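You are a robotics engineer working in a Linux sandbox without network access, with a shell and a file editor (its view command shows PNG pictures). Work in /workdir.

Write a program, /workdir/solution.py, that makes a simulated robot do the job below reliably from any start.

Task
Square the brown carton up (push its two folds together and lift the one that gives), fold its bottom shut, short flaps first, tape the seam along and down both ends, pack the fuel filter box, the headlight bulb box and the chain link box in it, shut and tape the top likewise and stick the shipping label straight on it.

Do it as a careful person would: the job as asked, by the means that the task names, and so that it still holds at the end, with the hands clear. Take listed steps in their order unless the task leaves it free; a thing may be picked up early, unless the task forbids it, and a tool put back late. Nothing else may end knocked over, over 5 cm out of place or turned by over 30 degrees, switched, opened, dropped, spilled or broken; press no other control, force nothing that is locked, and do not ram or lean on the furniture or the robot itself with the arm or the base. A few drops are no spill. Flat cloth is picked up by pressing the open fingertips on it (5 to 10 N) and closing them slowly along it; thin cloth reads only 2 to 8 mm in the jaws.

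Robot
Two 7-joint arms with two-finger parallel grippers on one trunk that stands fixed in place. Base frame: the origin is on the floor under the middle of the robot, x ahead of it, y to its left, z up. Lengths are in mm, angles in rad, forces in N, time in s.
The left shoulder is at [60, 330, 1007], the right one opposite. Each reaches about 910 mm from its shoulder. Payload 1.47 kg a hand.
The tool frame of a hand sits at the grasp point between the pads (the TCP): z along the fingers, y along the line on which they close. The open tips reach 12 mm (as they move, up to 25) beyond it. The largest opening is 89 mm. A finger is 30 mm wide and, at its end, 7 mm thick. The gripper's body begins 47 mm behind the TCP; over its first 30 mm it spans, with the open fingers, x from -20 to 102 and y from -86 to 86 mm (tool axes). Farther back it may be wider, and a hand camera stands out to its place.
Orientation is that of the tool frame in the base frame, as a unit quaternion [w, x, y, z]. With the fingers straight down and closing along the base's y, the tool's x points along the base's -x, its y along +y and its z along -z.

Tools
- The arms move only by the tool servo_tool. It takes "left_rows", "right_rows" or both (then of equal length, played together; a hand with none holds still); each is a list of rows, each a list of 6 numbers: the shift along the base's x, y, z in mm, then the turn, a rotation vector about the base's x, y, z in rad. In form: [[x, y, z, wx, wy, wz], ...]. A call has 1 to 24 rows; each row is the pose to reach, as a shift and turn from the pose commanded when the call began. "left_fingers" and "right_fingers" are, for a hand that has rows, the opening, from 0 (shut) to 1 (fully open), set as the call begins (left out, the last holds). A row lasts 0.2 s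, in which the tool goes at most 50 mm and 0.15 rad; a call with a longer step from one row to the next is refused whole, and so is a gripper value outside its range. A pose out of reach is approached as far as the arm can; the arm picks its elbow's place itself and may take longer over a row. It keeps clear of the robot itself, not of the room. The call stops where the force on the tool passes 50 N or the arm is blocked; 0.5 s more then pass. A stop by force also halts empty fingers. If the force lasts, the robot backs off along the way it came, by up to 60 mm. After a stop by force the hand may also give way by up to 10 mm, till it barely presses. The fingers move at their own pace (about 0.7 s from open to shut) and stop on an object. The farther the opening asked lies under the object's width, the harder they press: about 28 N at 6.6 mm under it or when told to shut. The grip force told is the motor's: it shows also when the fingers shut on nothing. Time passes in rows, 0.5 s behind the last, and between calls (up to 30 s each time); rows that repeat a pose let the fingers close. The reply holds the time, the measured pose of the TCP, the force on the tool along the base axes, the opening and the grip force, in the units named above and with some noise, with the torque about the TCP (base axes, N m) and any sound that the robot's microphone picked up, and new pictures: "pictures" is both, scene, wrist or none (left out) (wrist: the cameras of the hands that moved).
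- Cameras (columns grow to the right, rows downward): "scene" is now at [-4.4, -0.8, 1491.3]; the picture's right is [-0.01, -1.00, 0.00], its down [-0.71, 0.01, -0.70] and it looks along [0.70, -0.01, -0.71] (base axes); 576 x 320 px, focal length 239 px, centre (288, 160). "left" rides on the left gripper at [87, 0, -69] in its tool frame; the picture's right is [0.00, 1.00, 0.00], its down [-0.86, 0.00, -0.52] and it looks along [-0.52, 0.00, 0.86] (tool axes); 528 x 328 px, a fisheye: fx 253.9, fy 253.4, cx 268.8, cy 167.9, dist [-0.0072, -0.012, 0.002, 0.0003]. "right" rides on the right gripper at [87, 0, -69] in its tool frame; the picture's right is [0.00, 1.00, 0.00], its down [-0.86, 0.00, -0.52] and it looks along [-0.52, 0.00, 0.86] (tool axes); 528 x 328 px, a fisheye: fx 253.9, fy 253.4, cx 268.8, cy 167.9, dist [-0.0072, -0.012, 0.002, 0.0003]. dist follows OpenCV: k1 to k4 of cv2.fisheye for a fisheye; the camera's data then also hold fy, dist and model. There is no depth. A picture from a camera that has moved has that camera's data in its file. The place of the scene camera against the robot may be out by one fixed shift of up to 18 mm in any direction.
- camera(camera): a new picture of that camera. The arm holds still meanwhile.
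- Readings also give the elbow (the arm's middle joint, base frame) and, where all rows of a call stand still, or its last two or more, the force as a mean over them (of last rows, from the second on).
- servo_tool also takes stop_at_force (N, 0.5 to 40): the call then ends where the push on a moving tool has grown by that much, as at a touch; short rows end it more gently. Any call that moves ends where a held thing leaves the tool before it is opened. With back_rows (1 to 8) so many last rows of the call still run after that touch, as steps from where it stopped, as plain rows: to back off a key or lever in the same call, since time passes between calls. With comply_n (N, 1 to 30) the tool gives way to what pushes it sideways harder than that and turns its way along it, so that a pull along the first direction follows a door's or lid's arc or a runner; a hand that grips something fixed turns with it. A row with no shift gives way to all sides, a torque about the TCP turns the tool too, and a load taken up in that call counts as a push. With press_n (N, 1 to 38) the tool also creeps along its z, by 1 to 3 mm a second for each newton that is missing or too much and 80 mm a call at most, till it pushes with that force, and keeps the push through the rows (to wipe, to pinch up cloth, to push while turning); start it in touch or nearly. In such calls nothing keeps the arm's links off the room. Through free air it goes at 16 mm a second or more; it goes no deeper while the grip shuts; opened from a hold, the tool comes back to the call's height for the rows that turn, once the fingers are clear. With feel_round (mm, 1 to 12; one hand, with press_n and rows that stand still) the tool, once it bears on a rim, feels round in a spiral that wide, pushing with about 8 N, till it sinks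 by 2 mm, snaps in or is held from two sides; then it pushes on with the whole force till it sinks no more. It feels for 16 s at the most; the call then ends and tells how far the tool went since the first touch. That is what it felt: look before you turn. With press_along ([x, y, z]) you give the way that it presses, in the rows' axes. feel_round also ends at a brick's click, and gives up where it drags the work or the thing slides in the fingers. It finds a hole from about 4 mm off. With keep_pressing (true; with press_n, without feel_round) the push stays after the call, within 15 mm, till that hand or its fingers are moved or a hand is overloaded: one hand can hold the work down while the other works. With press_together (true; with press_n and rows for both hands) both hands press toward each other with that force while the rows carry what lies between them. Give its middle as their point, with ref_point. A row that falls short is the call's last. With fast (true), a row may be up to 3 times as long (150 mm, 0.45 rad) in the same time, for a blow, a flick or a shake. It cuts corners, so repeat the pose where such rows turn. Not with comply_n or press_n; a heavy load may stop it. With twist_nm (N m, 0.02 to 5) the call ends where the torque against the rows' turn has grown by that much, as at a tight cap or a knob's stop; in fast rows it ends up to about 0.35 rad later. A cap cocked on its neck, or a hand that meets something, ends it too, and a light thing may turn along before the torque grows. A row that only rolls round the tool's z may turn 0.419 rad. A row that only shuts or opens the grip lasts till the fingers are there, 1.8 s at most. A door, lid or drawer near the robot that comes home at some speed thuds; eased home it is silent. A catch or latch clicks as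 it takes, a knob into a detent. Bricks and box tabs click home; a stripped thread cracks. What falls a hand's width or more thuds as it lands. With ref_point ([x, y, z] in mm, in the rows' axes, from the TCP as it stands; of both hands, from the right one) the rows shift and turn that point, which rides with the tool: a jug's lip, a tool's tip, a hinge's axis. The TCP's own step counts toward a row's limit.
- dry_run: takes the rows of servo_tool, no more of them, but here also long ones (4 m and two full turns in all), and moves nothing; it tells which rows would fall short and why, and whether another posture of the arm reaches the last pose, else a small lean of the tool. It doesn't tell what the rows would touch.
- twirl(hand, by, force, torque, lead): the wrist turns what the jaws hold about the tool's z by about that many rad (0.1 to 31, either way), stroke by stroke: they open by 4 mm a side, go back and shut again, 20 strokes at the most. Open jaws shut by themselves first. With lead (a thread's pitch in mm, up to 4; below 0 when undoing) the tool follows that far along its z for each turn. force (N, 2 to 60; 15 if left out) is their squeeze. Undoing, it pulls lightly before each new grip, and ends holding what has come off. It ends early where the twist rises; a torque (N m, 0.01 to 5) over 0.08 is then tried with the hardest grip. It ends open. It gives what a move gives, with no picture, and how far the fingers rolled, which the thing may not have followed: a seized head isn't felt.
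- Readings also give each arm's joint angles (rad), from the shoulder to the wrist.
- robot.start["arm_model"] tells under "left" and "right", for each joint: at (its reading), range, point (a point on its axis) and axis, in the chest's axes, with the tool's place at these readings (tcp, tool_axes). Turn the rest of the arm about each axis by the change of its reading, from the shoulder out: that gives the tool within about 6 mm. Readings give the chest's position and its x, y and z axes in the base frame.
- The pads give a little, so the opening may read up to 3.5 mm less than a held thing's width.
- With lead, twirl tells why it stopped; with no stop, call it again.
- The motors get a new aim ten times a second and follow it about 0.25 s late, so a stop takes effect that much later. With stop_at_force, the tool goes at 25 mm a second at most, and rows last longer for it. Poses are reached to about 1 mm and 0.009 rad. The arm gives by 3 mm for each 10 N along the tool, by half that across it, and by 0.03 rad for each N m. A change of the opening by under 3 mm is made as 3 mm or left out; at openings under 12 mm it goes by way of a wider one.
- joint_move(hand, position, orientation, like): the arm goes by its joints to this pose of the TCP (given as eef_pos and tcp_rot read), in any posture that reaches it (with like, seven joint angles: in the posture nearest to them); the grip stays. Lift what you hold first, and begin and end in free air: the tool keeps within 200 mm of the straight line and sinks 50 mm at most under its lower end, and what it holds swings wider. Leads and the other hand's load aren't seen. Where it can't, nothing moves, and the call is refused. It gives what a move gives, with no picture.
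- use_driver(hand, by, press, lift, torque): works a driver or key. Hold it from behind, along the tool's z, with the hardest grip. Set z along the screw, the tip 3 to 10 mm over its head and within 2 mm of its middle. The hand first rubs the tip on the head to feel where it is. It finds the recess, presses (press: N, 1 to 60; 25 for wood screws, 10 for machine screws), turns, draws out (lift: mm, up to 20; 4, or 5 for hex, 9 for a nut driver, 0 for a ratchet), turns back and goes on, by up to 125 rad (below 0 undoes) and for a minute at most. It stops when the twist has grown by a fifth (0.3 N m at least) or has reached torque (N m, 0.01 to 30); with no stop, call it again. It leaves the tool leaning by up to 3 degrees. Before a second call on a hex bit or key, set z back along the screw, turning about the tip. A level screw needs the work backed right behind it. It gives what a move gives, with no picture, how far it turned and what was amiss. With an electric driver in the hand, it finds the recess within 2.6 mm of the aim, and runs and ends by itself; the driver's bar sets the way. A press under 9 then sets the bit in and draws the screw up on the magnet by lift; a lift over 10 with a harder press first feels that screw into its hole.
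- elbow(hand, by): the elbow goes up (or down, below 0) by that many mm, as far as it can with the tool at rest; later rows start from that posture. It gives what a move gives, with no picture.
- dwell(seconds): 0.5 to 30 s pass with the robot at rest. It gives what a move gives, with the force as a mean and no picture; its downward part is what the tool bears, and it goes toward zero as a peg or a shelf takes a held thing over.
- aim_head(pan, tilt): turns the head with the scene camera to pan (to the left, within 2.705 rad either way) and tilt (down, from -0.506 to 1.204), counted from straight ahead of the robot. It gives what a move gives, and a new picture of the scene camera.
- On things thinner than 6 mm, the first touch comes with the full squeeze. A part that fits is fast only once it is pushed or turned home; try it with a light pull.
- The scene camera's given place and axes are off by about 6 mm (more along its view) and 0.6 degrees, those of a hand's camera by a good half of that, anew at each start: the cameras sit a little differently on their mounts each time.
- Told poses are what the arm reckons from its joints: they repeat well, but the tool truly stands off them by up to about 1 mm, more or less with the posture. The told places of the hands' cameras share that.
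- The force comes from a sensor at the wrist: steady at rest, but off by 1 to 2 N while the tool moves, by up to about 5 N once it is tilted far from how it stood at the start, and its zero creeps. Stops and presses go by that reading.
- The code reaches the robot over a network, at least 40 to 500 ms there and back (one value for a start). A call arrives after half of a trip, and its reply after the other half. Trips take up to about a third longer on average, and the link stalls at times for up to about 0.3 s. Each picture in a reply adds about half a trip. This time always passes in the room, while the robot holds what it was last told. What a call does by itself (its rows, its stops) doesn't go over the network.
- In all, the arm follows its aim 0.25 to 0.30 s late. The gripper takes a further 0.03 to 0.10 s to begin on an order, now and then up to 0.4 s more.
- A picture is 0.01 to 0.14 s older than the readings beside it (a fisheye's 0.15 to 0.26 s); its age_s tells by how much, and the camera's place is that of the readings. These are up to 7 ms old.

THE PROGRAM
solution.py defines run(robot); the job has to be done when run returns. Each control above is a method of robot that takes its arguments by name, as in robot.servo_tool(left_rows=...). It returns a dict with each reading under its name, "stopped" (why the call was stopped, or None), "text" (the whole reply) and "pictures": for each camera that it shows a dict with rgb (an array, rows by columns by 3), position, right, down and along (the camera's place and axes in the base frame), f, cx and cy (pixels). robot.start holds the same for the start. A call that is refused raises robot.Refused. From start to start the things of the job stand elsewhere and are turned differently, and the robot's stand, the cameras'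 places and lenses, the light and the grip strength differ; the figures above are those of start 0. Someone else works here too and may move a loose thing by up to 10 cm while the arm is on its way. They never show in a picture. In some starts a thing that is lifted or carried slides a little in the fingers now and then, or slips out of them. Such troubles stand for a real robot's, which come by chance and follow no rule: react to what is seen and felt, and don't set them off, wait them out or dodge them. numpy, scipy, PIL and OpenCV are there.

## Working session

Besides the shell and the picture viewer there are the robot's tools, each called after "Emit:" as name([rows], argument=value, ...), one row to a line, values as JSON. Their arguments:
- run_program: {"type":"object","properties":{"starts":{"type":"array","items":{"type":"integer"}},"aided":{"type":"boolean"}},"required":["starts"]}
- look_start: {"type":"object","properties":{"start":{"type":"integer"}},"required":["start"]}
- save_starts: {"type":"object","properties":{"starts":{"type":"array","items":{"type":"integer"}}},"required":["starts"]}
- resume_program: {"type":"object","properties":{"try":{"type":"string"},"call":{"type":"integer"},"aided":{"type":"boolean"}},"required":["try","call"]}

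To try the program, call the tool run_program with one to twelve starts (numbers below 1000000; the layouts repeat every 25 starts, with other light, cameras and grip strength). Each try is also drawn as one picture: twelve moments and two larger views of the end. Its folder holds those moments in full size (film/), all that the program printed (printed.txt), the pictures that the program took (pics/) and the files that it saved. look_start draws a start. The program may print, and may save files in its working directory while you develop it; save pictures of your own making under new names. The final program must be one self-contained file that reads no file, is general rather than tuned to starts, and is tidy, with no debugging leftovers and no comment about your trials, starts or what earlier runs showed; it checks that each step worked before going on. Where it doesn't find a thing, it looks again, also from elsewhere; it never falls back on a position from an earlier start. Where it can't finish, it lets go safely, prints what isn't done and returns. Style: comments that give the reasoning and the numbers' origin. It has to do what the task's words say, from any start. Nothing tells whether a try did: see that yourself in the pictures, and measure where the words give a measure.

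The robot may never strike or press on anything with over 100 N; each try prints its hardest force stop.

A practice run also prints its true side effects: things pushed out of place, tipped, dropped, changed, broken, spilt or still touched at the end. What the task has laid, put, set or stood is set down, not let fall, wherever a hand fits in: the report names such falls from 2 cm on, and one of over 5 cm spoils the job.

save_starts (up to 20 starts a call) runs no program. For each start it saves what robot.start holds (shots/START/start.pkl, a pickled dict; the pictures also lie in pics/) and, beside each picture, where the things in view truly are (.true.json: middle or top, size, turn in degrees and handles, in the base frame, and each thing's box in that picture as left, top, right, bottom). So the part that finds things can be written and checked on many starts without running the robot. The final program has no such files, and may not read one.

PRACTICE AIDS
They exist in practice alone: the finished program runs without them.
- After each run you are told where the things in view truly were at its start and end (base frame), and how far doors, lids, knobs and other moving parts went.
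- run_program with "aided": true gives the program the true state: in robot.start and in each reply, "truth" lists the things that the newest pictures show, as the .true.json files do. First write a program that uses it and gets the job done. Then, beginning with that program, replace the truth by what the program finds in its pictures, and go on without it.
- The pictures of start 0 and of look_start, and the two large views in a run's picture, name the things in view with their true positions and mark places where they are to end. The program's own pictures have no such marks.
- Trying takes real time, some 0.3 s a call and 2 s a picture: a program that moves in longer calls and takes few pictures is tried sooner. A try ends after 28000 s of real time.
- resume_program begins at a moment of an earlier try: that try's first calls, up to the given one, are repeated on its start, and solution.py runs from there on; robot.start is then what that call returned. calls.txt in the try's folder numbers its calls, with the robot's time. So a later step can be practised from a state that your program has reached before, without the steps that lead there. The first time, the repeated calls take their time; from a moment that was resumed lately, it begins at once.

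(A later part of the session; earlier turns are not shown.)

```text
truly, at the start (base frame, mm): fuel filter box middle [561.0, -47.0, 822.0], turned 6.0 degrees; brown carton inside top [641.0, -180.0, 878.0], turned -93.0 degrees; headlight bulb box middle [510.0, 111.0, 820.0], turned 143.0 degrees; chain link box middle [615.0, 76.0, 814.0], turned 151.0 degrees; shipping label middle [719.0, 104.0, 875.0], turned -88.0 degrees; brown carton front bottom flap middle [596.0, -177.0, 802.0], turned to 0.0 degrees (shut 90.0, open 0.0); brown carton left bottom flap middle [602.0, -147.0, 808.0], turned to 0.0 degrees (shut 90.0, open 0.0); brown carton back bottom flap middle [588.0, -327.0, 811.0], turned to 0.0 degrees (shut 90.0, open 0.0); brown carton right bottom flap middle [590.0, -357.0, 804.0], turned to -0.0 degrees (shut 90.0, open 0.0); brown carton left wall middle [684.0, -152.0, 808.0], turned to 2.0 degrees (shut 90.0, open 0.0); brown carton back wall middle [674.0, -332.0, 811.0], turned to 178.0 degrees (shut 90.0, open 0.0); brown carton left top flap middle [767.0, -157.0, 808.0], turned to 0.0 degrees (shut 90.0, open 0.0)
truly, at the end (base frame, mm): brown carton middle [624.0, -179.0, 850.0], turned -90.0 degrees; shipping label middle [576.0, -177.0, 900.0], turned -180.0 degrees; brown carton left wall middle [547.0, -73.0, 850.0], turned to 89.2 degrees (shut 90.0, open 0.0); red tape gun middle [660.0, -539.0, 829.0], turned 15.0 degrees; label stand middle [737.0, 105.0, 837.0], turned -88.0 degrees; brown carton back top flap middle [508.0, -181.0, 898.0], turned to 89.9 degrees (shut 90.0, open 0.0); brown carton front top flap middle [585.0, -179.0, 898.0], turned to 90.0 degrees (shut 90.0, open 0.0); brown carton left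 bottom flap middle [547.0, -111.0, 805.0], turned to 89.7 degrees (shut 90.0, open 0.0); brown carton right wall middle [547.0, -287.0, 850.0], turned to 89.2 degrees (shut 90.0, open 0.0); brown carton right top flap middle [546.0, -248.0, 894.0], turned to 89.7 degrees (shut 90.0, open 0.0); brown carton back wall middle [470.0, -181.0, 850.0], turned to 90.8 degrees (shut 90.0, open 0.0)
truly, parts that move: brown carton front bottom flap turns from 90 (shut) to 0 (open) degrees: 0 at the start, 0 to 90.3 on the way, 90 at the end; brown carton left bottom flap turns from 90 (shut) to 0 (open) degrees: 0 at the start, 0 to 90 on the way, 89.7 at the end; brown carton back bottom flap turns from 90 (shut) to 0 (open) degrees: 0 at the start, 0 to 90.3 on the way, 90 at the end; brown carton right bottom flap turns from 90 (shut) to 0 (open) degrees: -0 at the start, -0 to 90 on the way, 89.7 at the end; brown carton left wall turns from 90 (shut) to 0 (open) degrees: 2 at the start, 2 to 135 on the way, 89.2 at the end; brown carton back wall turns from 90 (shut) to 0 (open) degrees: 178 at the start, 45 to 178 on the way, 90.8 at the end; brown carton left top flap turns from 90 (shut) to 0 (open) degrees: 0 at the start, 0 to 90 on the way, 89.7 at the end; brown carton back top flap turns from 90 (shut) to 0 (open) degrees: 0 at the start, -1.2 to 90.3 on the way, 89.9 at the end
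The carton is packed, taped and labelled.

start 154: the program ran to its end; ended at 1265 s after 657 calls; force stops 0; side effects: none; picture: runs/069_start154/film.png
truly, at the start (base frame, mm): fuel filter box middle [557.0, 306.0, 822.0], turned -136.0 degrees; brown carton inside top [548.0, -104.0, 878.0], turned -117.0 degrees; headlight bulb box middle [463.0, 43.0, 820.0], turned -10.0 degrees; chain link box middle [549.0, 84.0, 814.0], turned 83.0 degrees; shipping label middle [646.0, 83.0, 875.0], turned -71.0 degrees; brown carton back bottom flap middle [440.0, -217.0, 811.0], turned to 0.0 degrees (shut 90.0, open 0.0); brown carton right bottom flap middle [430.0, -246.0, 804.0], turned to -0.0 degrees (shut 90.0, open 0.0); brown carton back wall middle [517.0, -257.0, 811.0], turned to 178.0 degrees (shut 90.0, open 0.0); brown carton front bottom flap middle [509.0, -84.0, 802.0], turned to 0.0 degrees (shut 90.0, open 0.0); brown carton left bottom flap middle [526.0, -59.0, 808.0], turned to 0.0 degrees (shut 90.0, open 0.0); brown carton left wall middle [600.0, -97.0, 808.0], turned to 2.0 degrees (shut 90.0, open 0.0); brown carton back top flap middle [594.0, -296.0, 811.0], turned to 0.0 degrees (shut 90.0, open 0.0); label stand middle [663.0, 89.0, 837.0], turned -71.0 degrees
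truly, at the end (base frame, mm): brown carton middle [586.0, -179.0, 850.0], turned -91.0 degrees; brown carton inside top [509.0, -178.0, 808.0], turned -91.0 degrees; shipping label middle [543.0, -177.0, 900.0], turned -180.0 degrees; label stand middle [663.0, 89.0, 837.0], turned -71.0 degrees; brown carton left top flap middle [510.0, -111.0, 894.0], turned to 89.7 degrees (shut 90.0, open 0.0); brown carton left wall middle [510.0, -73.0, 850.0], turned to 89.2 degrees (shut 90.0, open 0.0); red tape gun middle [577.0, -482.0, 829.0], turned 4.0 degrees; brown carton right top flap middle [508.0, -248.0, 894.0], turned to 89.7 degrees (shut 90.0, open 0.0); brown carton right wall middle [508.0, -286.0, 850.0], turned to 89.2 degrees (shut 90.0, open 0.0); brown carton front top flap middle [548.0, -179.0, 898.0], turned to 90.0 degrees (shut 90.0, open 0.0); brown carton back top flap middle [470.0, -180.0, 898.0], turned to 89.9 degrees (shut 90.0, open 0.0); brown carton back wall middle [432.0, -179.0, 850.0], turned to 90.8 degrees (shut 90.0, open 0.0)
truly, parts that move: brown carton back bottom flap turns from 90 (shut) to 0 (open) degrees: 0 at the start, 0 to 90.3 on the way, 90 at the end; brown carton right bottom flap turns from 90 (shut) to 0 (open) degrees: -0 at the start, -0 to 90.4 on the way, 89.7 at the end; brown carton back wall turns from 90 (shut) to 0 (open) degrees: 178 at the start, 45 to 178 on the way, 90.8 at the end; brown carton front bottom flap turns from 90 (shut) to 0 (open) degrees: 0 at the start, 0 to 90.3 on the way, 90 at the end; brown carton left bottom flap turns from 90 (shut) to 0 (open) degrees: 0 at the start, 0 to 90 on the way, 89.7 at the end; brown carton left wall turns from 90 (shut) to 0 (open) degrees: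 2 at the start, 2 to 135 on the way, 89.2 at the end; brown carton back top flap turns from 90 (shut) to 0 (open) degrees: 0 at the start, -1.3 to 90.3 on the way, 89.9 at the end; brown carton left top flap turns from 90 (shut) to 0 (open) degrees: 0 at the start, 0 to 90 on the way, 89.7 at the end
Could not pack the chain link box: the left hand has lost its load
The carton is packed, taped and labelled.

start 155: the program ran to its end; ended at 1170 s after 593 calls; force stops 0; side effects: none; picture: runs/069_start155/film.png
truly, at the start (base frame, mm): brown carton middle [593.0, -232.0, 802.0], turned -103.0 degrees; fuel filter box middle [438.0, -33.0, 822.0], turned -86.0 degrees; brown carton inside top [552.0, -222.0, 878.0], turned -103.0 degrees; headlight bulb box middle [535.0, 8.0, 820.0], turned 92.0 degrees; chain link box middle [520.0, 163.0, 814.0], turned -2.0 degrees; shipping label middle [651.0, 123.0, 875.0], turned -110.0 degrees; brown carton front bottom flap middle [509.0, -213.0, 802.0], turned to 0.0 degrees (shut 90.0, open 0.0); brown carton left bottom flap middle [519.0, -184.0, 808.0], turned to 0.0 degrees (shut 90.0, open 0.0); brown carton back bottom flap middle [476.0, -359.0, 811.0], turned to 0.0 degrees (shut 90.0, open 0.0); brown carton left wall middle [600.0, -202.0, 808.0], turned to 2.0 degrees (shut 90.0, open 0.0); brown carton back wall middle [561.0, -378.0, 811.0], turned to 178.0 degrees (shut 90.0, open 0.0); brown carton left top flap middle [680.0, -220.0, 808.0], turned to 0.0 degrees (shut 90.0, open 0.0); brown carton front top flap middle [678.0, -250.0, 802.0], turned to 0.0 degrees (shut 90.0, open 0.0); brown carton back top flap middle [645.0, -397.0, 811.0], turned to 0.0 degrees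 (shut 90.0, open 0.0); label stand middle [668.0, 117.0, 837.0], turned -110.0 degrees
truly, at the end (base frame, mm): brown carton middle [604.0, -212.0, 850.0], turned -91.0 degrees; shipping label middle [557.0, -212.0, 900.0], turned 179.0 degrees; label stand middle [668.0, 117.0, 837.0], turned -110.0 degrees; red tape gun middle [611.0, -583.0, 829.0], turned -6.0 degrees; brown carton left wall middle [528.0, -104.0, 850.0], turned to 89.8 degrees (shut 90.0, open 0.0); brown carton left top flap middle [528.0, -142.0, 894.0], turned to 89.7 degrees (shut 90.0, open 0.0); brown carton right wall middle [525.0, -318.0, 850.0], turned to 89.8 degrees (shut 90.0, open 0.0); brown carton right top flap middle [526.0, -279.0, 894.0], turned to 89.7 degrees (shut 90.0, open 0.0); brown carton back top flap middle [488.0, -210.0, 898.0], turned to 89.9 degrees (shut 90.0, open 0.0); brown carton front top flap middle [566.0, -211.0, 898.0], turned to 90.0 degrees (shut 90.0, open 0.0); brown carton back wall middle [450.0, -210.0, 850.0], turned to 90.2 degrees (shut 90.0, open 0.0)
truly, parts that move: brown carton front bottom flap turns from 90 (shut) to 0 (open) degrees: 0 at the start, 0 to 90.3 on the way, 90 at the end; brown carton left bottom flap turns from 90 (shut) to 0 (open) degrees: 0 at the start, 0 to 90 on the way, 89.7 at the end; brown carton back bottom flap turns from 90 (shut) to 0 (open) degrees: 0 at the start, 0 to 90.3 on the way, 90 at the end; brown carton left wall turns from 90 (shut) to 0 (open) degrees: 2 at the start, 2 to 135 on the way, 89.8 at the end; brown carton back wall turns from 90 (shut) to 0 (open) degrees: 178 at the start, 45 to 178 on the way, 90.2 at the end; brown carton left top flap turns from 90 (shut) to 0 (open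) degrees: 0 at the start, 0 to 90 on the way, 89.7 at the end; brown carton front top flap turns from 90 (shut) to 0 (open) degrees: 0 at the start, -0.8 to 90.3 on the way, 90 at the end; brown carton back top flap turns from 90 (shut) to 0 (open) degrees: 0 at the start, -0.6 to 90.3 on the way, 89.9 at the end
The carton is packed, taped and labelled.

start 156: the program ran to its end; ended at 1303 s after 744 calls; force stops 0; side effects: none; picture: runs/069_start156/film.png
truly, at the start (base frame, mm): brown carton middle [441.0, -175.0, 802.0], turned -86.0 degrees; fuel filter box middle [438.0, 32.0, 822.0], turned -36.0 degrees; brown carton inside top [399.0, -178.0, 878.0], turned -86.0 degrees; headlight bulb box middle [487.0, 199.0, 820.0], turned -63.0 degrees; chain link box middle [584.0, 283.0, 814.0], turned 147.0 degrees; shipping label middle [597.0, 61.0, 875.0], turned -98.0 degrees; brown carton left bottom flap middle [357.0, -150.0, 808.0], turned to 0.0 degrees (shut 90.0, open 0.0); brown carton front bottom flap middle [355.0, -181.0, 802.0], turned to 0.0 degrees (shut 90.0, open 0.0); brown carton left wall middle [439.0, -145.0, 808.0], turned to 2.0 degrees (shut 90.0, open 0.0); brown carton left top flap middle [521.0, -140.0, 808.0], turned to 0.0 degrees (shut 90.0, open 0.0); brown carton back bottom flap middle [364.0, -330.0, 811.0], turned to 0.0 degrees (shut 90.0, open 0.0); brown carton front top flap middle [527.0, -170.0, 802.0], turned to 0.0 degrees (shut 90.0, open 0.0); label stand middle [615.0, 59.0, 837.0], turned -98.0 degrees; brown carton back wall middle [451.0, -325.0, 811.0], turned to 178.0 degrees (shut 90.0, open 0.0); brown carton back top flap middle [537.0, -319.0, 811.0], turned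 to 0.0 degrees (shut 90.0, open 0.0)
truly, at the end (base frame, mm): brown carton middle [578.0, -190.0, 850.0], turned -91.0 degrees; shipping label middle [534.0, -188.0, 900.0], turned 180.0 degrees; label stand middle [615.0, 59.0, 837.0], turned -98.0 degrees; brown carton left top flap middle [502.0, -121.0, 894.0], turned to 89.7 degrees (shut 90.0, open 0.0); brown carton left wall middle [502.0, -83.0, 850.0], turned to 89.4 degrees (shut 90.0, open 0.0); red tape gun middle [533.0, -518.0, 829.0], turned 11.0 degrees; brown carton front top flap middle [539.0, -190.0, 898.0], turned to 90.0 degrees (shut 90.0, open 0.0); brown carton right wall middle [499.0, -297.0, 850.0], turned to 89.4 degrees (shut 90.0, open 0.0); brown carton back top flap middle [462.0, -190.0, 898.0], turned to 89.9 degrees (shut 90.0, open 0.0); brown carton right top flap middle [500.0, -258.0, 894.0], turned to 89.7 degrees (shut 90.0, open 0.0); brown carton back wall middle [424.0, -189.0, 850.0], turned to 90.6 degrees (shut 90.0, open 0.0)
truly, parts that move: brown carton left bottom flap turns from 90 (shut) to 0 (open) degrees: 0 at the start, 0 to 90 on the way, 89.7 at the end; brown carton front bottom flap turns from 90 (shut) to 0 (open) degrees: 0 at the start, 0 to 90.3 on the way, 90 at the end; brown carton left wall turns from 90 (shut) to 0 (open) degrees: 2 at the start, 2 to 135 on the way, 89.4 at the end; brown carton left top flap turns from 90 (shut) to 0 (open) degrees: 0 at the start, 0 to 90 on the way, 89.7 at the end; brown carton back bottom flap turns from 90 (shut) to 0 (open) degrees: 0 at the start, 0 to 90.3 on the way, 90 at the end; brown carton front top flap turns from 90 (shut) to 0 (open) degrees: 0 at the start, -1.5 to 90.3 on the way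, 90 at the end; brown carton back wall turns from 90 (shut) to 0 (open) degrees: 178 at the start, 45 to 178 on the way, 90.6 at the end; brown carton back top flap turns from 90 (shut) to 0 (open) degrees: 0 at the start, -1.1 to 90.3 on the way, 89.9 at the end
Could not tape the bottom: the tape does not run along the seam and down both ends
The carton is packed, taped and labelled.

start 157: the program ran to its end; ended at 1335 s after 672 calls; force stops 0; side effects: none; picture: runs/069_start157/film.png
truly, at the start (base frame, mm): fuel filter box middle [661.0, 73.0, 822.0], turned 120.0 degrees; brown carton inside top [608.0, -285.0, 878.0], turned -90.0 degrees; headlight bulb box middle [519.0, -46.0, 820.0], turned -167.0 degrees; chain link box middle [628.0, -64.0, 814.0], turned -168.0 degrees; shipping label middle [722.0, -60.0, 875.0], turned -90.0 degrees; brown carton left bottom flap middle [568.0, -255.0, 808.0], turned to 0.0 degrees (shut 90.0, open 0.0); brown carton front bottom flap middle [564.0, -285.0, 802.0], turned to 0.0 degrees (shut 90.0, open 0.0); brown carton back bottom flap middle [564.0, -435.0, 811.0], turned to 0.0 degrees (shut 90.0, open 0.0); brown carton left wall middle [650.0, -255.0, 808.0], turned to 2.0 degrees (shut 90.0, open 0.0); brown carton back wall middle [650.0, -435.0, 811.0], turned to 178.0 degrees (shut 90.0, open 0.0); brown carton left top flap middle [732.0, -255.0, 808.0], turned to 0.0 degrees (shut 90.0, open 0.0); brown carton front top flap middle [736.0, -285.0, 802.0], turned to 0.0 degrees (shut 90.0, open 0.0)
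truly, at the end (base frame, mm): brown carton middle [624.0, -211.0, 850.0], turned -90.0 degrees; shipping label middle [576.0, -213.0, 900.0], turned 178.0 degrees; red tape gun middle [656.0, -676.0, 829.0], turned 9.0 degrees; brown carton left wall middle [548.0, -105.0, 850.0], turned to 89.4 degrees (shut 90.0, open 0.0); brown carton left top flap middle [548.0, -143.0, 894.0], turned to 89.7 degrees (shut 90.0, open 0.0); label stand middle [740.0, -60.0, 837.0], turned -90.0 degrees; brown carton back top flap middle [508.0, -212.0, 898.0], turned to 89.8 degrees (shut 90.0, open 0.0); brown carton front top flap middle [586.0, -211.0, 898.0], turned to 89.9 degrees (shut 90.0, open 0.0); brown carton back wall middle [470.0, -212.0, 850.0], turned to 90.6 degrees (shut 90.0, open 0.0); brown carton right top flap middle [546.0, -280.0, 894.0], turned to 89.7 degrees (shut 90.0, open 0.0)
truly, parts that move: brown carton left bottom flap turns from 90 (shut) to 0 (open) degrees: 0 at the start, 0 to 90 on the way, 89.7 at the end; brown carton front bottom flap turns from 90 (shut) to 0 (open) degrees: 0 at the start, 0 to 90.3 on the way, 90 at the end; brown carton back bottom flap turns from 90 (shut) to 0 (open) degrees: 0 at the start, 0 to 90.3 on the way, 90 at the end; brown carton left wall turns from 90 (shut) to 0 (open) degrees: 2 at the start, 2 to 135 on the way, 89.4 at the end; brown carton back wall turns from 90 (shut) to 0 (open) degrees: 178 at the start, 45 to 178 on the way, 90.6 at the end; brown carton left top flap turns from 90 (shut) to 0 (open) degrees: 0 at the start, 0 to 90 on the way, 89.7 at the end; brown carton front top flap turns from 90 (shut) to 0 (open) degrees: 0 at the start, -1.2 to 90.3 on the way, 89.9 at the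 end; brown carton back top flap turns from 90 (shut) to 0 (open) degrees: 0 at the start, -1.2 to 90.3 on the way, 89.8 at the end
Could not lay the tape gun aside: the right hand has lost its load
The carton is packed, taped and labelled.

start 158: the program ran to its end; ended at 1181 s after 609 calls; force stops 0; side effects: none; picture: runs/069_start158/film.png
truly, at the start (base frame, mm): brown carton middle [521.0, -246.0, 802.0], turned -80.0 degrees; fuel filter box middle [423.0, -24.0, 822.0], turned 92.0 degrees; brown carton inside top [480.0, -254.0, 878.0], turned -80.0 degrees; headlight bulb box middle [546.0, 152.0, 820.0], turned 146.0 degrees; chain link box middle [512.0, 27.0, 814.0], turned 145.0 degrees; shipping label middle [617.0, -7.0, 875.0], turned -83.0 degrees; brown carton left bottom flap middle [435.0, -231.0, 808.0], turned to 0.0 degrees (shut 90.0, open 0.0); brown carton front bottom flap middle [436.0, -262.0, 802.0], turned to 0.0 degrees (shut 90.0, open 0.0); brown carton back bottom flap middle [463.0, -409.0, 811.0], turned to 0.0 degrees (shut 90.0, open 0.0); brown carton left wall middle [516.0, -217.0, 808.0], turned to 2.0 degrees (shut 90.0, open 0.0); label stand middle [635.0, -4.0, 837.0], turned -83.0 degrees; brown carton back wall middle [548.0, -394.0, 811.0], turned to 178.0 degrees (shut 90.0, open 0.0); brown carton left top flap middle [597.0, -202.0, 808.0], turned to 0.0 degrees (shut 90.0, open 0.0); brown carton front top flap middle [606.0, -231.0, 802.0], turned to 0.0 degrees (shut 90.0, open 0.0); brown carton back top flap middle [633.0, -378.0, 811.0], turned to 0.0 degrees (shut 90.0, open 0.0)
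truly, at the end (base frame, mm): brown carton middle [589.0, -229.0, 850.0], turned -89.0 degrees; shipping label middle [546.0, -229.0, 900.0], turned -179.0 degrees; label stand middle [635.0, -4.0, 837.0], turned -83.0 degrees; red tape gun middle [565.0, -596.0, 829.0], turned 15.0 degrees; brown carton left wall middle [511.0, -124.0, 850.0], turned to 89.1 degrees (shut 90.0, open 0.0); brown carton left top flap middle [512.0, -162.0, 894.0], turned to 89.7 degrees (shut 90.0, open 0.0); brown carton right wall middle [513.0, -337.0, 850.0], turned to 89.1 degrees (shut 90.0, open 0.0); brown carton right top flap middle [512.0, -299.0, 894.0], turned to 89.7 degrees (shut 90.0, open 0.0); brown carton front top flap middle [550.0, -229.0, 898.0], turned to 89.9 degrees (shut 90.0, open 0.0); brown carton back top flap middle [473.0, -232.0, 898.0], turned to 89.9 degrees (shut 90.0, open 0.0); brown carton back wall middle [435.0, -232.0, 850.0], turned to 90.9 degrees (shut 90.0, open 0.0)
truly, parts that move: brown carton left bottom flap turns from 90 (shut) to 0 (open) degrees: 0 at the start, 0 to 90 on the way, 89.7 at the end; brown carton front bottom flap turns from 90 (shut) to 0 (open) degrees: 0 at the start, 0 to 90.3 on the way, 90 at the end; brown carton back bottom flap turns from 90 (shut) to 0 (open) degrees: 0 at the start, 0 to 90.3 on the way, 90 at the end; brown carton left wall turns from 90 (shut) to 0 (open) degrees: 2 at the start, 2 to 135 on the way, 89.1 at the end; brown carton back wall turns from 90 (shut) to 0 (open) degrees: 178 at the start, 45 to 178 on the way, 90.9 at the end; brown carton left top flap turns from 90 (shut) to 0 (open) degrees: 0 at the start, 0 to 90 on the way, 89.7 at the end; brown carton front top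 flap turns from 90 (shut) to 0 (open) degrees: 0 at the start, -1.2 to 90.3 on the way, 89.9 at the end; brown carton back top flap turns from 90 (shut) to 0 (open) degrees: 0 at the start, -0.6 to 90.3 on the way, 89.9 at the end
The carton is packed, taped and labelled.

start 159: the program ran to its end; ended at 1282 s after 605 calls; force stops 0; side effects: none; picture: runs/069_start159/film.png
truly, at the start (base frame, mm): brown carton middle [578.0, -283.0, 802.0], turned -101.0 degrees; fuel filter box middle [416.0, -186.0, 822.0], turned 96.0 degrees; brown carton inside top [537.0, -275.0, 879.0], turned -101.0 degrees; headlight bulb box middle [439.0, 32.0, 820.0], turned -156.0 degrees; chain link box middle [444.0, 187.0, 814.0], turned -115.0 degrees; shipping label middle [590.0, 61.0, 875.0], turned -112.0 degrees; brown carton front bottom flap middle [493.0, -267.0, 802.0], turned to -0.0 degrees (shut 90.0, open 0.0); brown carton left bottom flap middle [503.0, -238.0, 808.0], turned to 0.0 degrees (shut 90.0, open 0.0); brown carton back bottom flap middle [466.0, -414.0, 811.0], turned to 0.0 degrees (shut 90.0, open 0.0); brown carton left wall middle [584.0, -253.0, 808.0], turned to 2.0 degrees (shut 90.0, open 0.0); label stand middle [607.0, 55.0, 837.0], turned -112.0 degrees; brown carton back wall middle [551.0, -430.0, 811.0], turned to 178.0 degrees (shut 90.0, open 0.0); brown carton left top flap middle [665.0, -268.0, 808.0], turned to 0.0 degrees (shut 90.0, open 0.0); brown carton front top flap middle [663.0, -299.0, 802.0], turned to -0.0 degrees (shut 90.0, open 0.0); brown carton back top flap middle [635.0, -446.0, 811.0], turned to 0.0 degrees (shut 90.0, open 0.0)
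truly, at the end (base frame, mm): brown carton middle [564.0, -180.0, 850.0], turned -91.0 degrees; shipping label middle [519.0, -176.0, 900.0], turned -180.0 degrees; label stand middle [607.0, 55.0, 837.0], turned -112.0 degrees; brown carton left top flap middle [489.0, -111.0, 894.0], turned to 89.7 degrees (shut 90.0, open 0.0); brown carton left wall middle [489.0, -73.0, 850.0], turned to 89.7 degrees (shut 90.0, open 0.0); red tape gun middle [553.0, -643.0, 829.0], turned 1.0 degrees; brown carton front top flap middle [526.0, -180.0, 898.0], turned to 89.9 degrees (shut 90.0, open 0.0); brown carton left bottom flap middle [489.0, -111.0, 805.0], turned to 89.7 degrees (shut 90.0, open 0.0); brown carton back top flap middle [449.0, -179.0, 898.0], turned to 89.8 degrees (shut 90.0, open 0.0); brown carton back wall middle [411.0, -179.0, 850.0], turned to 90.3 degrees (shut 90.0, open 0.0); brown carton right top flap middle [486.0, -248.0, 894.0], turned to 89.7 degrees (shut 90.0, open 0.0); brown carton right wall middle [486.0, -286.0, 850.0], turned to 89.7 degrees (shut 90.0, open 0.0)
truly, parts that move: brown carton front bottom flap turns from 90 (shut) to 0 (open) degrees: -0 at the start, -0 to 90.3 on the way, 90 at the end; brown carton left bottom flap turns from 90 (shut) to 0 (open) degrees: 0 at the start, 0 to 90 on the way, 89.7 at the end; brown carton back bottom flap turns from 90 (shut) to 0 (open) degrees: 0 at the start, 0 to 90.3 on the way, 90 at the end; brown carton left wall turns from 90 (shut) to 0 (open) degrees: 2 at the start, 2 to 135 on the way, 89.7 at the end; brown carton back wall turns from 90 (shut) to 0 (open) degrees: 178 at the start, 45 to 178 on the way, 90.3 at the end; brown carton left top flap turns from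 90 (shut) to 0 (open) degrees: 0 at the start, 0 to 90 on the way, 89.7 at the end; brown carton front top flap turns from 90 (shut) to 0 (open) degrees: -0 at the start, -1 to 90.3 on the way, 89.9 at the end; brown carton back top flap turns from 90 (shut) to 0 (open) degrees: 0 at the start, -0.7 to 90.3 on the way, 89.8 at the end
The carton is packed, taped and labelled.

start 160: the program ran to its end; ended at 1068 s after 618 calls; force stops 0; side effects: none; picture: runs/069_start160/film.png
truly, at the start (base frame, mm): brown carton middle [540.0, -297.0, 802.0], turned -102.0 degrees; fuel filter box middle [639.0, 143.0, 822.0], turned 117.0 degrees; brown carton inside top [499.0, -289.0, 878.0], turned -102.0 degrees; headlight bulb box middle [484.0, -97.0, 820.0], turned 54.0 degrees; chain link box middle [575.0, -62.0, 814.0], turned 76.0 degrees; shipping label middle [668.0, -39.0, 875.0], turned -87.0 degrees; brown carton left bottom flap middle [466.0, -251.0, 808.0], turned to 0.0 degrees (shut 90.0, open 0.0); brown carton front bottom flap middle [456.0, -280.0, 802.0], turned to 0.0 degrees (shut 90.0, open 0.0); brown carton back bottom flap middle [425.0, -426.0, 811.0], turned to 0.0 degrees (shut 90.0, open 0.0); brown carton left wall middle [547.0, -268.0, 808.0], turned to 2.0 degrees (shut 90.0, open 0.0); brown carton back wall middle [510.0, -444.0, 811.0], turned to 178.0 degrees (shut 90.0, open 0.0); brown carton left top flap middle [627.0, -285.0, 808.0], turned to 0.0 degrees (shut 90.0, open 0.0); brown carton front top flap middle [625.0, -315.0, 802.0], turned to 0.0 degrees (shut 90.0, open 0.0); brown carton back top flap middle [594.0, -462.0, 811.0], turned to 0.0 degrees (shut 90.0, open 0.0)
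truly, at the end (base frame, mm): brown carton middle [588.0, -240.0, 850.0], turned -90.0 degrees; shipping label middle [547.0, -237.0, 900.0], turned -180.0 degrees; red tape gun middle [624.0, -674.0, 829.0], turned -2.0 degrees; label stand middle [686.0, -38.0, 837.0], turned -87.0 degrees; brown carton left wall middle [512.0, -134.0, 850.0], turned to 88.6 degrees (shut 90.0, open 0.0); brown carton left top flap middle [513.0, -172.0, 894.0], turned to 89.7 degrees (shut 90.0, open 0.0); brown carton front top flap middle [550.0, -239.0, 898.0], turned to 90.0 degrees (shut 90.0, open 0.0); brown carton back top flap middle [473.0, -243.0, 898.0], turned to 89.9 degrees (shut 90.0, open 0.0); brown carton right wall middle [511.0, -348.0, 850.0], turned to 88.6 degrees (shut 90.0, open 0.0); brown carton right top flap middle [511.0, -310.0, 894.0], turned to 89.7 degrees (shut 90.0, open 0.0); brown carton back wall middle [435.0, -242.0, 850.0], turned to 91.4 degrees (shut 90.0, open 0.0)
truly, parts that move: brown carton left bottom flap turns from 90 (shut) to 0 (open) degrees: 0 at the start, 0 to 90 on the way, 89.7 at the end; brown carton front bottom flap turns from 90 (shut) to 0 (open) degrees: 0 at the start, 0 to 90.3 on the way, 90 at the end; brown carton back bottom flap turns from 90 (shut) to 0 (open) degrees: 0 at the start, 0 to 90.3 on the way, 90 at the end; brown carton left wall turns from 90 (shut) to 0 (open) degrees: 2 at the start, 2 to 135 on the way, 88.6 at the end; brown carton back wall turns from 90 (shut) to 0 (open) degrees: 178 at the start, 45 to 178 on the way, 91.4 at the end; brown carton left top flap turns from 90 (shut) to 0 (open) degrees: 0 at the start, 0 to 90 on the way, 89.7 at the end; brown carton front top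 flap turns from 90 (shut) to 0 (open) degrees: 0 at the start, -0.8 to 90.3 on the way, 90 at the end; brown carton back top flap turns from 90 (shut) to 0 (open) degrees: 0 at the start, -0.8 to 90.3 on the way, 89.9 at the end
The carton is packed, taped and labelled.

start 161: the program ran to its end; ended at 1269 s after 612 calls; force stops 0; side effects: none; picture: runs/069_start161/film.png
truly, at the start (base frame, mm): fuel filter box middle [581.0, 46.0, 822.0], turned 95.0 degrees; brown carton inside top [608.0, -235.0, 878.0], turned -90.0 degrees; headlight bulb box middle [574.0, 199.0, 820.0], turned -102.0 degrees; chain link box middle [697.0, 135.0, 814.0], turned -109.0 degrees; shipping label middle [722.0, -10.0, 875.0], turned -90.0 degrees; brown carton left bottom flap middle [568.0, -205.0, 808.0], turned to 0.0 degrees (shut 90.0, open 0.0); brown carton front bottom flap middle [564.0, -235.0, 802.0], turned to 0.0 degrees (shut 90.0, open 0.0); brown carton back bottom flap middle [564.0, -385.0, 811.0], turned to 0.0 degrees (shut 90.0, open 0.0)
truly, at the end (base frame, mm): brown carton middle [629.0, -210.0, 850.0], turned -91.0 degrees; shipping label middle [588.0, -212.0, 900.0], turned 180.0 degrees; red tape gun middle [655.0, -627.0, 829.0], turned 9.0 degrees; brown carton left wall middle [554.0, -102.0, 850.0], turned to 89.8 degrees (shut 90.0, open 0.0); brown carton left top flap middle [553.0, -140.0, 894.0], turned to 89.7 degrees (shut 90.0, open 0.0); label stand middle [740.0, -10.0, 837.0], turned -90.0 degrees; brown carton back top flap middle [514.0, -209.0, 898.0], turned to 89.8 degrees (shut 90.0, open 0.0); brown carton front top flap middle [591.0, -210.0, 898.0], turned to 89.9 degrees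 (shut 90.0, open 0.0); brown carton back wall middle [475.0, -208.0, 850.0], turned to 90.2 degrees (shut 90.0, open 0.0); brown carton right wall middle [551.0, -316.0, 850.0], turned to 89.8 degrees (shut 90.0, open 0.0); brown carton right top flap middle [551.0, -278.0, 894.0], turned to 89.7 degrees (shut 90.0, open 0.0)
truly, parts that move: brown carton left bottom flap turns from 90 (shut) to 0 (open) degrees: 0 at the start, 0 to 90 on the way, 89.7 at the end; brown carton front bottom flap turns from 90 (shut) to 0 (open) degrees: 0 at the start, 0 to 90.3 on the way, 90 at the end; brown carton back bottom flap turns from 90 (shut) to 0 (open) degrees: 0 at the start, 0 to 90.3 on the way, 90 at the end; brown carton back wall turns from 90 (shut) to 0 (open) degrees: 178 at the start, 45 to 178 on the way, 90.2 at the end; brown carton back top flap turns from 90 (shut) to 0 (open) degrees: 0 at the start, -0.3 to 90.3 on the way, 89.8 at the end; brown carton left wall turns from 90 (shut) to 0 (open) degrees: 2 at the start, 2 to 135 on the way, 89.8 at the end; brown carton left top flap turns from 90 (shut) to 0 (open) degrees: 0 at the start, 0 to 90 on the way, 89.7 at the end; brown carton front top flap turns from 90 (shut) to 0 (open) degrees: 0 at the start, -1.5 to 90.3 on the way, 89.9 at the end
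Could not pack the fuel filter box: the left hand has lost its load
The carton is packed, taped and labelled.
```

```bash
cd /workdir; ls runs | tail -15; ls runs/069_start150; ls runs/069_start150/pics | head -100; cat runs/069_start150/printed.txt
```

```text
066_start101
067_start101
068_start101
069_start150
069_start151
069_start152
069_start153
069_start154
069_start155
069_start156
069_start157
069_start158
069_start159
069_start160
069_start161
calls.txt
film
film.png
pics
printed.txt
solution.py
000_left.json
000_left.png
000_right.json
000_right.png
000_scene.json
000_scene.png
012_left.json
012_left.png
016_left.json
016_left.png
019_left.json
019_left.png
023_left.json
023_left.png
026_left.json
026_left.png
030_left.json
030_left.png
033_left.json
033_left.png
037_left.json
037_left.png
044_right.json
044_right.png
048_right.json
048_right.png
051_right.json
051_right.png
055_right.json
055_right.png
059_right.json
059_right.png
063_right.json
063_right.png
066_right.json
066_right.png
076_right.json
076_right.png
083_left.json
083_left.png
105_right.json
105_right.png
108_right.json
108_right.png
129_right.json
129_right.png
133_right.json
133_right.png
158_right.json
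158_right.png
165_right.json
165_right.png
169_right.json
169_right.png
174_right.json
174_right.png
184_right.json
184_right.png
188_right.json
188_right.png
275_right.json
275_right.png
279_right.json
279_right.png
282_right.json
282_right.png
286_right.json
286_right.png
304_right.json
304_right.png
307_right.json
307_right.png
310_left.json
310_left.png
319_right.json
319_right.png
322_right.json
322_right.png
325_right.json
325_right.png
339_right.json
339_right.png
343_right.json
343_right.png
347_right.json
347_right.png
358_right.json
358_right.png
361_right.json
361_right.png
420_right.json
420_right.png
423_right.json
423_right.png
427_right.json
427_right.png
431_right.json
431_right.png
448_right.json
448_right.png
Could not tape the bottom: the tape does not run along the seam and down both ends
Could not pack the headlight bulb box: the jaws missed the headlight bulb box
The carton is packed, taped and labelled.
```

```bash
cd /workdir; cat prog/c_poses.py
```

```text
# ================================================================ how the hands meet the work

def view_pose(hand, target, distance):
    """A pose whose camera has the target in the part of the picture that the fingers leave free."""
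    azimuth = heading(target - SHOULDER[hand]) if hand == LEFT else 0
    aim = V(-sind(19), 0, cosd(19))     # 12 degrees above the picture's middle
    for tilt in range(19, 60, 5):       # straight down where the arm reaches, else aslant
        pose = put(target, ori(azimuth, tilt), CAMERA + aim * distance)
        if in_reach(hand, pose):
            break
    return pose


def pressing(point, azimuth, tilt, gap=0, finger=0):
    """The lower edge of tilted fingertips on a point: the middle of the jaws, or the inner face of one (+1, -1)."""
    return put(point, ori(azimuth, tilt), (-EDGE, finger * gap / 2, tip_reach(gap)))


def carton_block(place, stance):
    return Block(place, RIM if stance is TUBE else LYING, HALF_L + BOARD, stance.top)


# ---------------------------------------------------------------- the flat carton

STOP = FOLD + 7     # where the left fingers wait for the left fold
APART = 36          # and how far off their fold the right ones start
SLIDE = 100         # the carton is slid right as it opens, so that its overbend (150 cos 45) needs no more room


def swung(flat, end, angle):
    """Pushed sideways near one end (+1 or -1), a sheet turns about a point 80 mm beyond its middle."""
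    return Place(flat.at(y=-80 * end), flat.yaw + angle).shifted(y=80 * end)


def swing_pose(flat, end, sense, back=0):
    """Shut fingers against the flap tips near one end, on the side from which they turn the carton in this sense."""
    return put(flat.at(end * sense * (RIM + EDGE - 1 + back), 155 * end, 2.5), ori(0), (0, 0, TIP))


def squaring_poses(flat, angle, squeeze):
    """Both hands at the folds, with the short walls raised by the angle.

    The folds only give if they are pushed at the height of their creases (3.5 and 9.5 mm), so each hand bears with
    one edge of a tilted fingertip. The right jaws are 25 mm open, so that they straddle their fold as it rises.
    """
    stop = STOP - np.interp(angle, [25, 85], [0, SLIDE])
    left = flat.at(0, stop, np.interp(angle, [25, 85], [BOARD, 15]))
    radius = 2 * HALF_W - squeeze
    right = flat.at(0, stop - 2 * HALF_L - radius * cosd(angle), max(BOARD + radius * sind(angle), 9.5))
    left_tilt, right_tilt = np.interp(angle, [25, 85], [14, 42]), np.interp(angle, [60, 100], [15, 6])
    return {LEFT: put(left, ori(flat.yaw - 90, left_tilt, -90), (0, FINGER, TIP)),
            RIGHT: put(right, ori(flat.yaw + 90, right_tilt, 90), (0, 25 / 2, tip_reach(25)))}


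def feeling_poses(flat):
    """Both hands on the table beside the folds, with the right one far enough off for its jaws to open."""
    poses = squaring_poses(flat, 0, -APART)
    return {hand: moved(pose, (TABLE - hand_points(pose, 0)[:, 2].min()) * UP) for hand, pose in poses.items()}


def squared_place(flat):
    return flat.shifted(y=STOP - SLIDE - HALF_L)


# ---------------------------------------------------------------- turning and folding

LEAST_LEAN = 20     # of the right hand at the end of a quarter turn; its camera then stays above the label
HIGH_GRIP = 15      # how far above its middle the hands hold a carton that comes to stand low
WIDE = 130          # from the middle to fingers that clear the short walls
TIGHT = 100         # and to fingers that hold them: 8 mm of squeeze a side make 10 N


def clamp_poses(point, yaw, lean, half):
    """Shut fingertips against both short walls, half mm to either side of a point.

    The left ones bear with one corner, as a pivot. The right ones bear with a whole edge, which turns the carton
    as they lean.
    """
    axis = Rz(yaw) @ Y
    tilt = 45 - .6 * min(yaw, 0)        # keeps the right wrist from coming too near its shoulder
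    return {LEFT: put(point + half * axis, ori(yaw - 90, 42, -70), (EDGE, FINGER, TIP)),
            RIGHT: put(point - half * axis, Rz(yaw) @ Ry(lean) @ ori(90, tilt, 90), (0, -FINGER, TIP))}


def on_flap(middle, inward, angle, radius, aside):
    """A point on the outside of the flap that folds toward inward (carton axes), radius mm from its crease."""
    crease = LONG_HINGE * UP - HALF_W * inward if inward[0] else SHORT_HINGE * UP - HALF_L * inward
    along, outward = cosd(angle) * UP + sind(angle) * inward, sind(angle) * UP - cosd(angle) * inward
    return middle.at(*crease + radius * along + BOARD * outward + aside * (Y if inward[0] else X))


def left_flap_pose(middle, angle):
    """The end face of the shut left fingers rolls over the flap, from its upper edge to its lower one."""
    upper = angle < 32
    point = on_flap(middle, -Y, angle, np.interp(angle, [32, 90], [68, 56]) - (0 if upper else 2 * EDGE), -12)
    return put(point, ori(middle.yaw - 90, 90 - 32), (EDGE if upper else -EDGE, 0, TIP))


def right_flap_pose(middle, angle):
    """One finger of the open right hand folds this flap, and the other comes down on the left flap.

    Both short flaps are met 12 mm this side of their middle, which leaves the far flap room to come in.
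    """
    return pressing(on_flap(middle, Y, angle, HALF_L - OPEN / 2, -12), middle.yaw, 10, OPEN, 1)


def far_flap_pose(middle, angle, above):
    """The edge of the shut left fingers across the far flap's tip, beside the right hand."""
    return put(on_flap(middle, -X, angle, FLAP, 65) + above * UP, ori(middle.yaw - 90, 38, -90), (0, -FINGER, TIP))


def near_flap_pose(middle, angle):
    """One finger of the left hand, 48 mm open, folds the near flap, and the other comes down on the far flap."""
    return pressing(on_flap(middle, X, angle, HALF_W - 24, 70), middle.yaw - 90, 45, 48, 1)


# ---------------------------------------------------------------- taping

GUN_TILT = 45               # of the hand on the handle; so the wrist has the range for the whole stroke
# The gun is carried aslant, with its nose just over the table. So its weight twists it in the jaws by a quarter less
# than when level, and if it slips out it doesn't fall far, and lands on its usual side.
NOSE_DIP = 40
# The handle's angle above the way along the seam. The gun's plate clears the first wall from 85 degrees on,
# and the last one up to 45.
STEEP_PITCH, LOW_PITCH = 95, 40
# How far the roller gives way (mm per N, carton axes): the arm's give, and the wrist's on a lever of 200 mm.
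ROLLER_GIVE = {STEEP_PITCH: V([0, 0, 0], [0, 1.4, 0], [0, 0, .35]),
               LOW_PITCH: V([0, 0, 0], [0, 1.3, -.47], [0, -.47, .55])}
ROLLER_PLAY = 11            # mm that the gun's play in the jaws takes up at the first wall, and gives back at the last
TAPE_HOLDS = -30            # with the roller this far along, a third of the seam is stuck and holds the flaps


def at_pitch(values, pitch):
    """What is known for the steep and the low pitch, for one between them."""
    part = (pitch - LOW_PITCH) / (STEEP_PITCH - LOW_PITCH)
    return part * values[STEEP_PITCH] + (1 - part) * values[LOW_PITCH]


def gun_grasp(gun, seat):
    """The right hand on the gun where it lies."""
    return gun_hand((gun.at(*ROLLER), Rz(gun.yaw)), seat)


def gun_hand(gun_pose, seat):
    """The hand's pose for a pose of the gun, which is that of its roller."""
    roller, axes = gun_pose
    return roller - axes @ (ROLLER - GUN_GRIP + seat.slide * X), axes @ ori(0, seat.tilt)


def held_gun(pose, seat):
    """The converse of gun_hand."""
    axes = pose[1] @ ori(0, seat.tilt).T
    return pose[0] + axes @ (ROLLER - GUN_GRIP + seat.slide * X), axes


def on_seam(middle, y, z, pitch):
    """The gun upright in the plane of the seam, with its roller at (y, z)."""
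    nose = -(cosd(pitch) * Y + sind(pitch) * UP)
    return middle.at(0, y, z), Rz(middle.yaw) @ np.column_stack([nose, np.cross(-X, nose), -X])


def nose_down(gun):
    """The carried gun over a place where it could lie."""
    return gun.at(*ROLLER + 15 * UP), Rz(gun.yaw) @ Ry(NOSE_DIP)


def turned_round(carton):
    """The carried gun beside the carton, swung as far as the wrist turns; from there it is stood upright."""
    return carton.at(0, -200, 45), Rz(110) @ Ry(NOSE_DIP)


def fetching_plan(gun, lie, home, open_spot):
    """One stage of a stray gun's way home: where it goes, and the poses for taking it, letting go and coming free.

    The wrist doesn't turn all round, so a gun that points at the robot is first swung sideways. One that doesn't lie
    on its plate is tipped over, each time to the right, where the leaning arm has room.
    """
    backward, target, tip = abs(gun.yaw) > 100, home, lie.tip
    if backward:
        target, tip = Place(open_spot, math.copysign(90, gun.yaw)).shifted(-GUN_MIDDLE), 0
    elif tip:
        target = Place(open_spot, 0).shifted(-GUN_MIDDLE, -lie.edge)
    grasp = leaned_into_reach(RIGHT, (gun.at(*lie.grip), ori(gun.yaw + 180 * backward, lie.tilt)))
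    turn = Rz(target.yaw - gun.yaw)
    end = open_spot + Rx(tip) @ (target.p + turn @ (grasp[0] - gun.p) - open_spot)
    return target, grasp, (end, Rx(tip) @ turn @ grasp[1]), (end + 20 * UP, turn @ grasp[1])


def tape_stroke():
    """(roller's middle, surface normal, pitch) in carton axes: up the right end, along the seam and down the left.

    The roller is 12.5 mm in radius and the creases are notched, so it rounds a corner on an arc of 18 mm.
    """
    def point(y, z, slope, pitch):
        normal = sind(slope) * Y + cosd(slope) * UP
        return V(0, y, z) + 18 * normal, normal, pitch
    return ([point(-102, z, -90, STEEP_PITCH) for z in (-10, 0, 12, 24, 36)]
            + [point(-102, 46, slope, np.interp(slope, [-90, 0], [STEEP_PITCH, 85])) for slope in range(-90, 1, 15)]
            + [point(y, 46, 0, np.interp(y, [TAPE_HOLDS, 10, 85], [85, 78, LOW_PITCH])) for y in range(-90, 91, 15)]
            + [point(102, 46, slope, LOW_PITCH) for slope in range(0, 91, 15)]
            + [point(102, z, 90, LOW_PITCH) for z in (40, 32, 22, 12, 4)])


def way_aside(middle):
    """Poses that take the left hand off the seam and down on the near flap, 58 mm from the seam.

    It lies down in the plane of its arm, so that the wrist bends downward, under the right forearm. Then it swings
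    and rolls out of the way of the right hand's camera.
    """
    point = middle.at(-58, 0, LID)
    azimuth = heading(point - SHOULDER[LEFT])
    hold = put(point, ori(azimuth + 20, 72, 50), (-EDGE, FINGER, TIP))
    return [*(pressing(point + V(-45, 55, 25), azimuth, tilt) for tilt in (35, 70)), moved(hold, V(-20, 15, 25)), hold]


# ---------------------------------------------------------------- packing

# In the carton the gripper (147 mm wide round the largest box) fits only on the middle line, so the boxes go end to
# end and on top of each other. The tilt, and the grip off the box's middle, keep camera and plug off the flaps.
Slot = namedtuple('Slot', 'y tilt grip')
SLOTS = Slot(48, 0, 13), Slot(-53, 25, -18)
FLOOR, CEILING = 2 * BOARD, LID + SHORT_HINGE       # the inside of the shut carton, over the table
WIDEST_GAP = 52.5                                   # that the knuckles have room for between the long walls


def box_grasp(box, place, tilt, grip, cant=0):
    """The fingertips 18 mm down the sides of a box, with the camera toward its yaw.

    The hand tilts along the box, grips it so far off its middle, and may cant sideways, away from a neighbour.
    """
    R = Rz(place.yaw + 90) @ Ry(cant) @ ori(-90, tilt)
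    return put(place.at(grip, 0, box.height - 18), R, (0, 0, tip_reach(box.width)))


def slot_pose(carton, box, slot, floor):
    """The left hand with a box in or above a slot, its bottom so high.

    An upright hand is out of reach high up, so there it leans back; the box then keeps that much off the wall.
    """
    place = Place(carton.at(0, slot.y, floor), carton.yaw - 90)
    lean = 0 if slot.tilt else np.interp(floor, [60, 145], [0, 20])
    return box_grasp(box, place.shifted(lean), slot.tilt + lean, slot.grip)


# ---------------------------------------------------------------- labelling

# The left hand lies down and rises here, close in and in the plane of its arm. So its wrist always bends the same
# way: up for taking the label, and down, where it reaches farther, for laying it on.
LEVEL = V(525, 125, 1010), ori(-24, 85, -90)
STEEP = V(525, 125, 1070), ori(-24, 35, -90)


def label_grasp(label, height, tilt, skew):
    """Jaws one above the other, 18 mm over the label's near end and skew degrees off its length."""
    return put(label.at(-39, 0, height), ori(label.yaw + skew, tilt, -90), (0, 0, TIP))


def label_approach(label, skew):
    """The jaws slide over the label, aslant to keep the knuckles off the table.

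    They rise before they shut, or they would lever it against its stand.
    """
    return [label_grasp(label.shifted(x), LABEL_HEIGHT + z, 62, skew) for x, z in ((-35, -6), (0, -4), (0, 7))]


def pinch_skew(label, carton):
    """The least skew at which the hand clears the carton on its way to the label, and its wrist isn't over it."""
    for skew in range(0, -31, -3):
        points = np.vstack([hand_points(pose, 30) for pose in label_approach(label, skew)])
        if label.yaw + skew < 24 and clearance(points, [carton_block(carton, TOP_TAPED)]) > 22:
            break
    return skew


def label_target(carton):
    """Lengthwise on the far top flap, as the carton's leaflet shows it, and 8 mm in from the edge."""
    return Place(carton.at(32), carton.yaw - 90)


def label_pat(label, along, above):
    """The right fingers, 30 mm open, on the label on the carton."""
    return pressing(label.at(along, 0, TOP_TAPED.top + above), label.yaw + 180, 35, 30)
```

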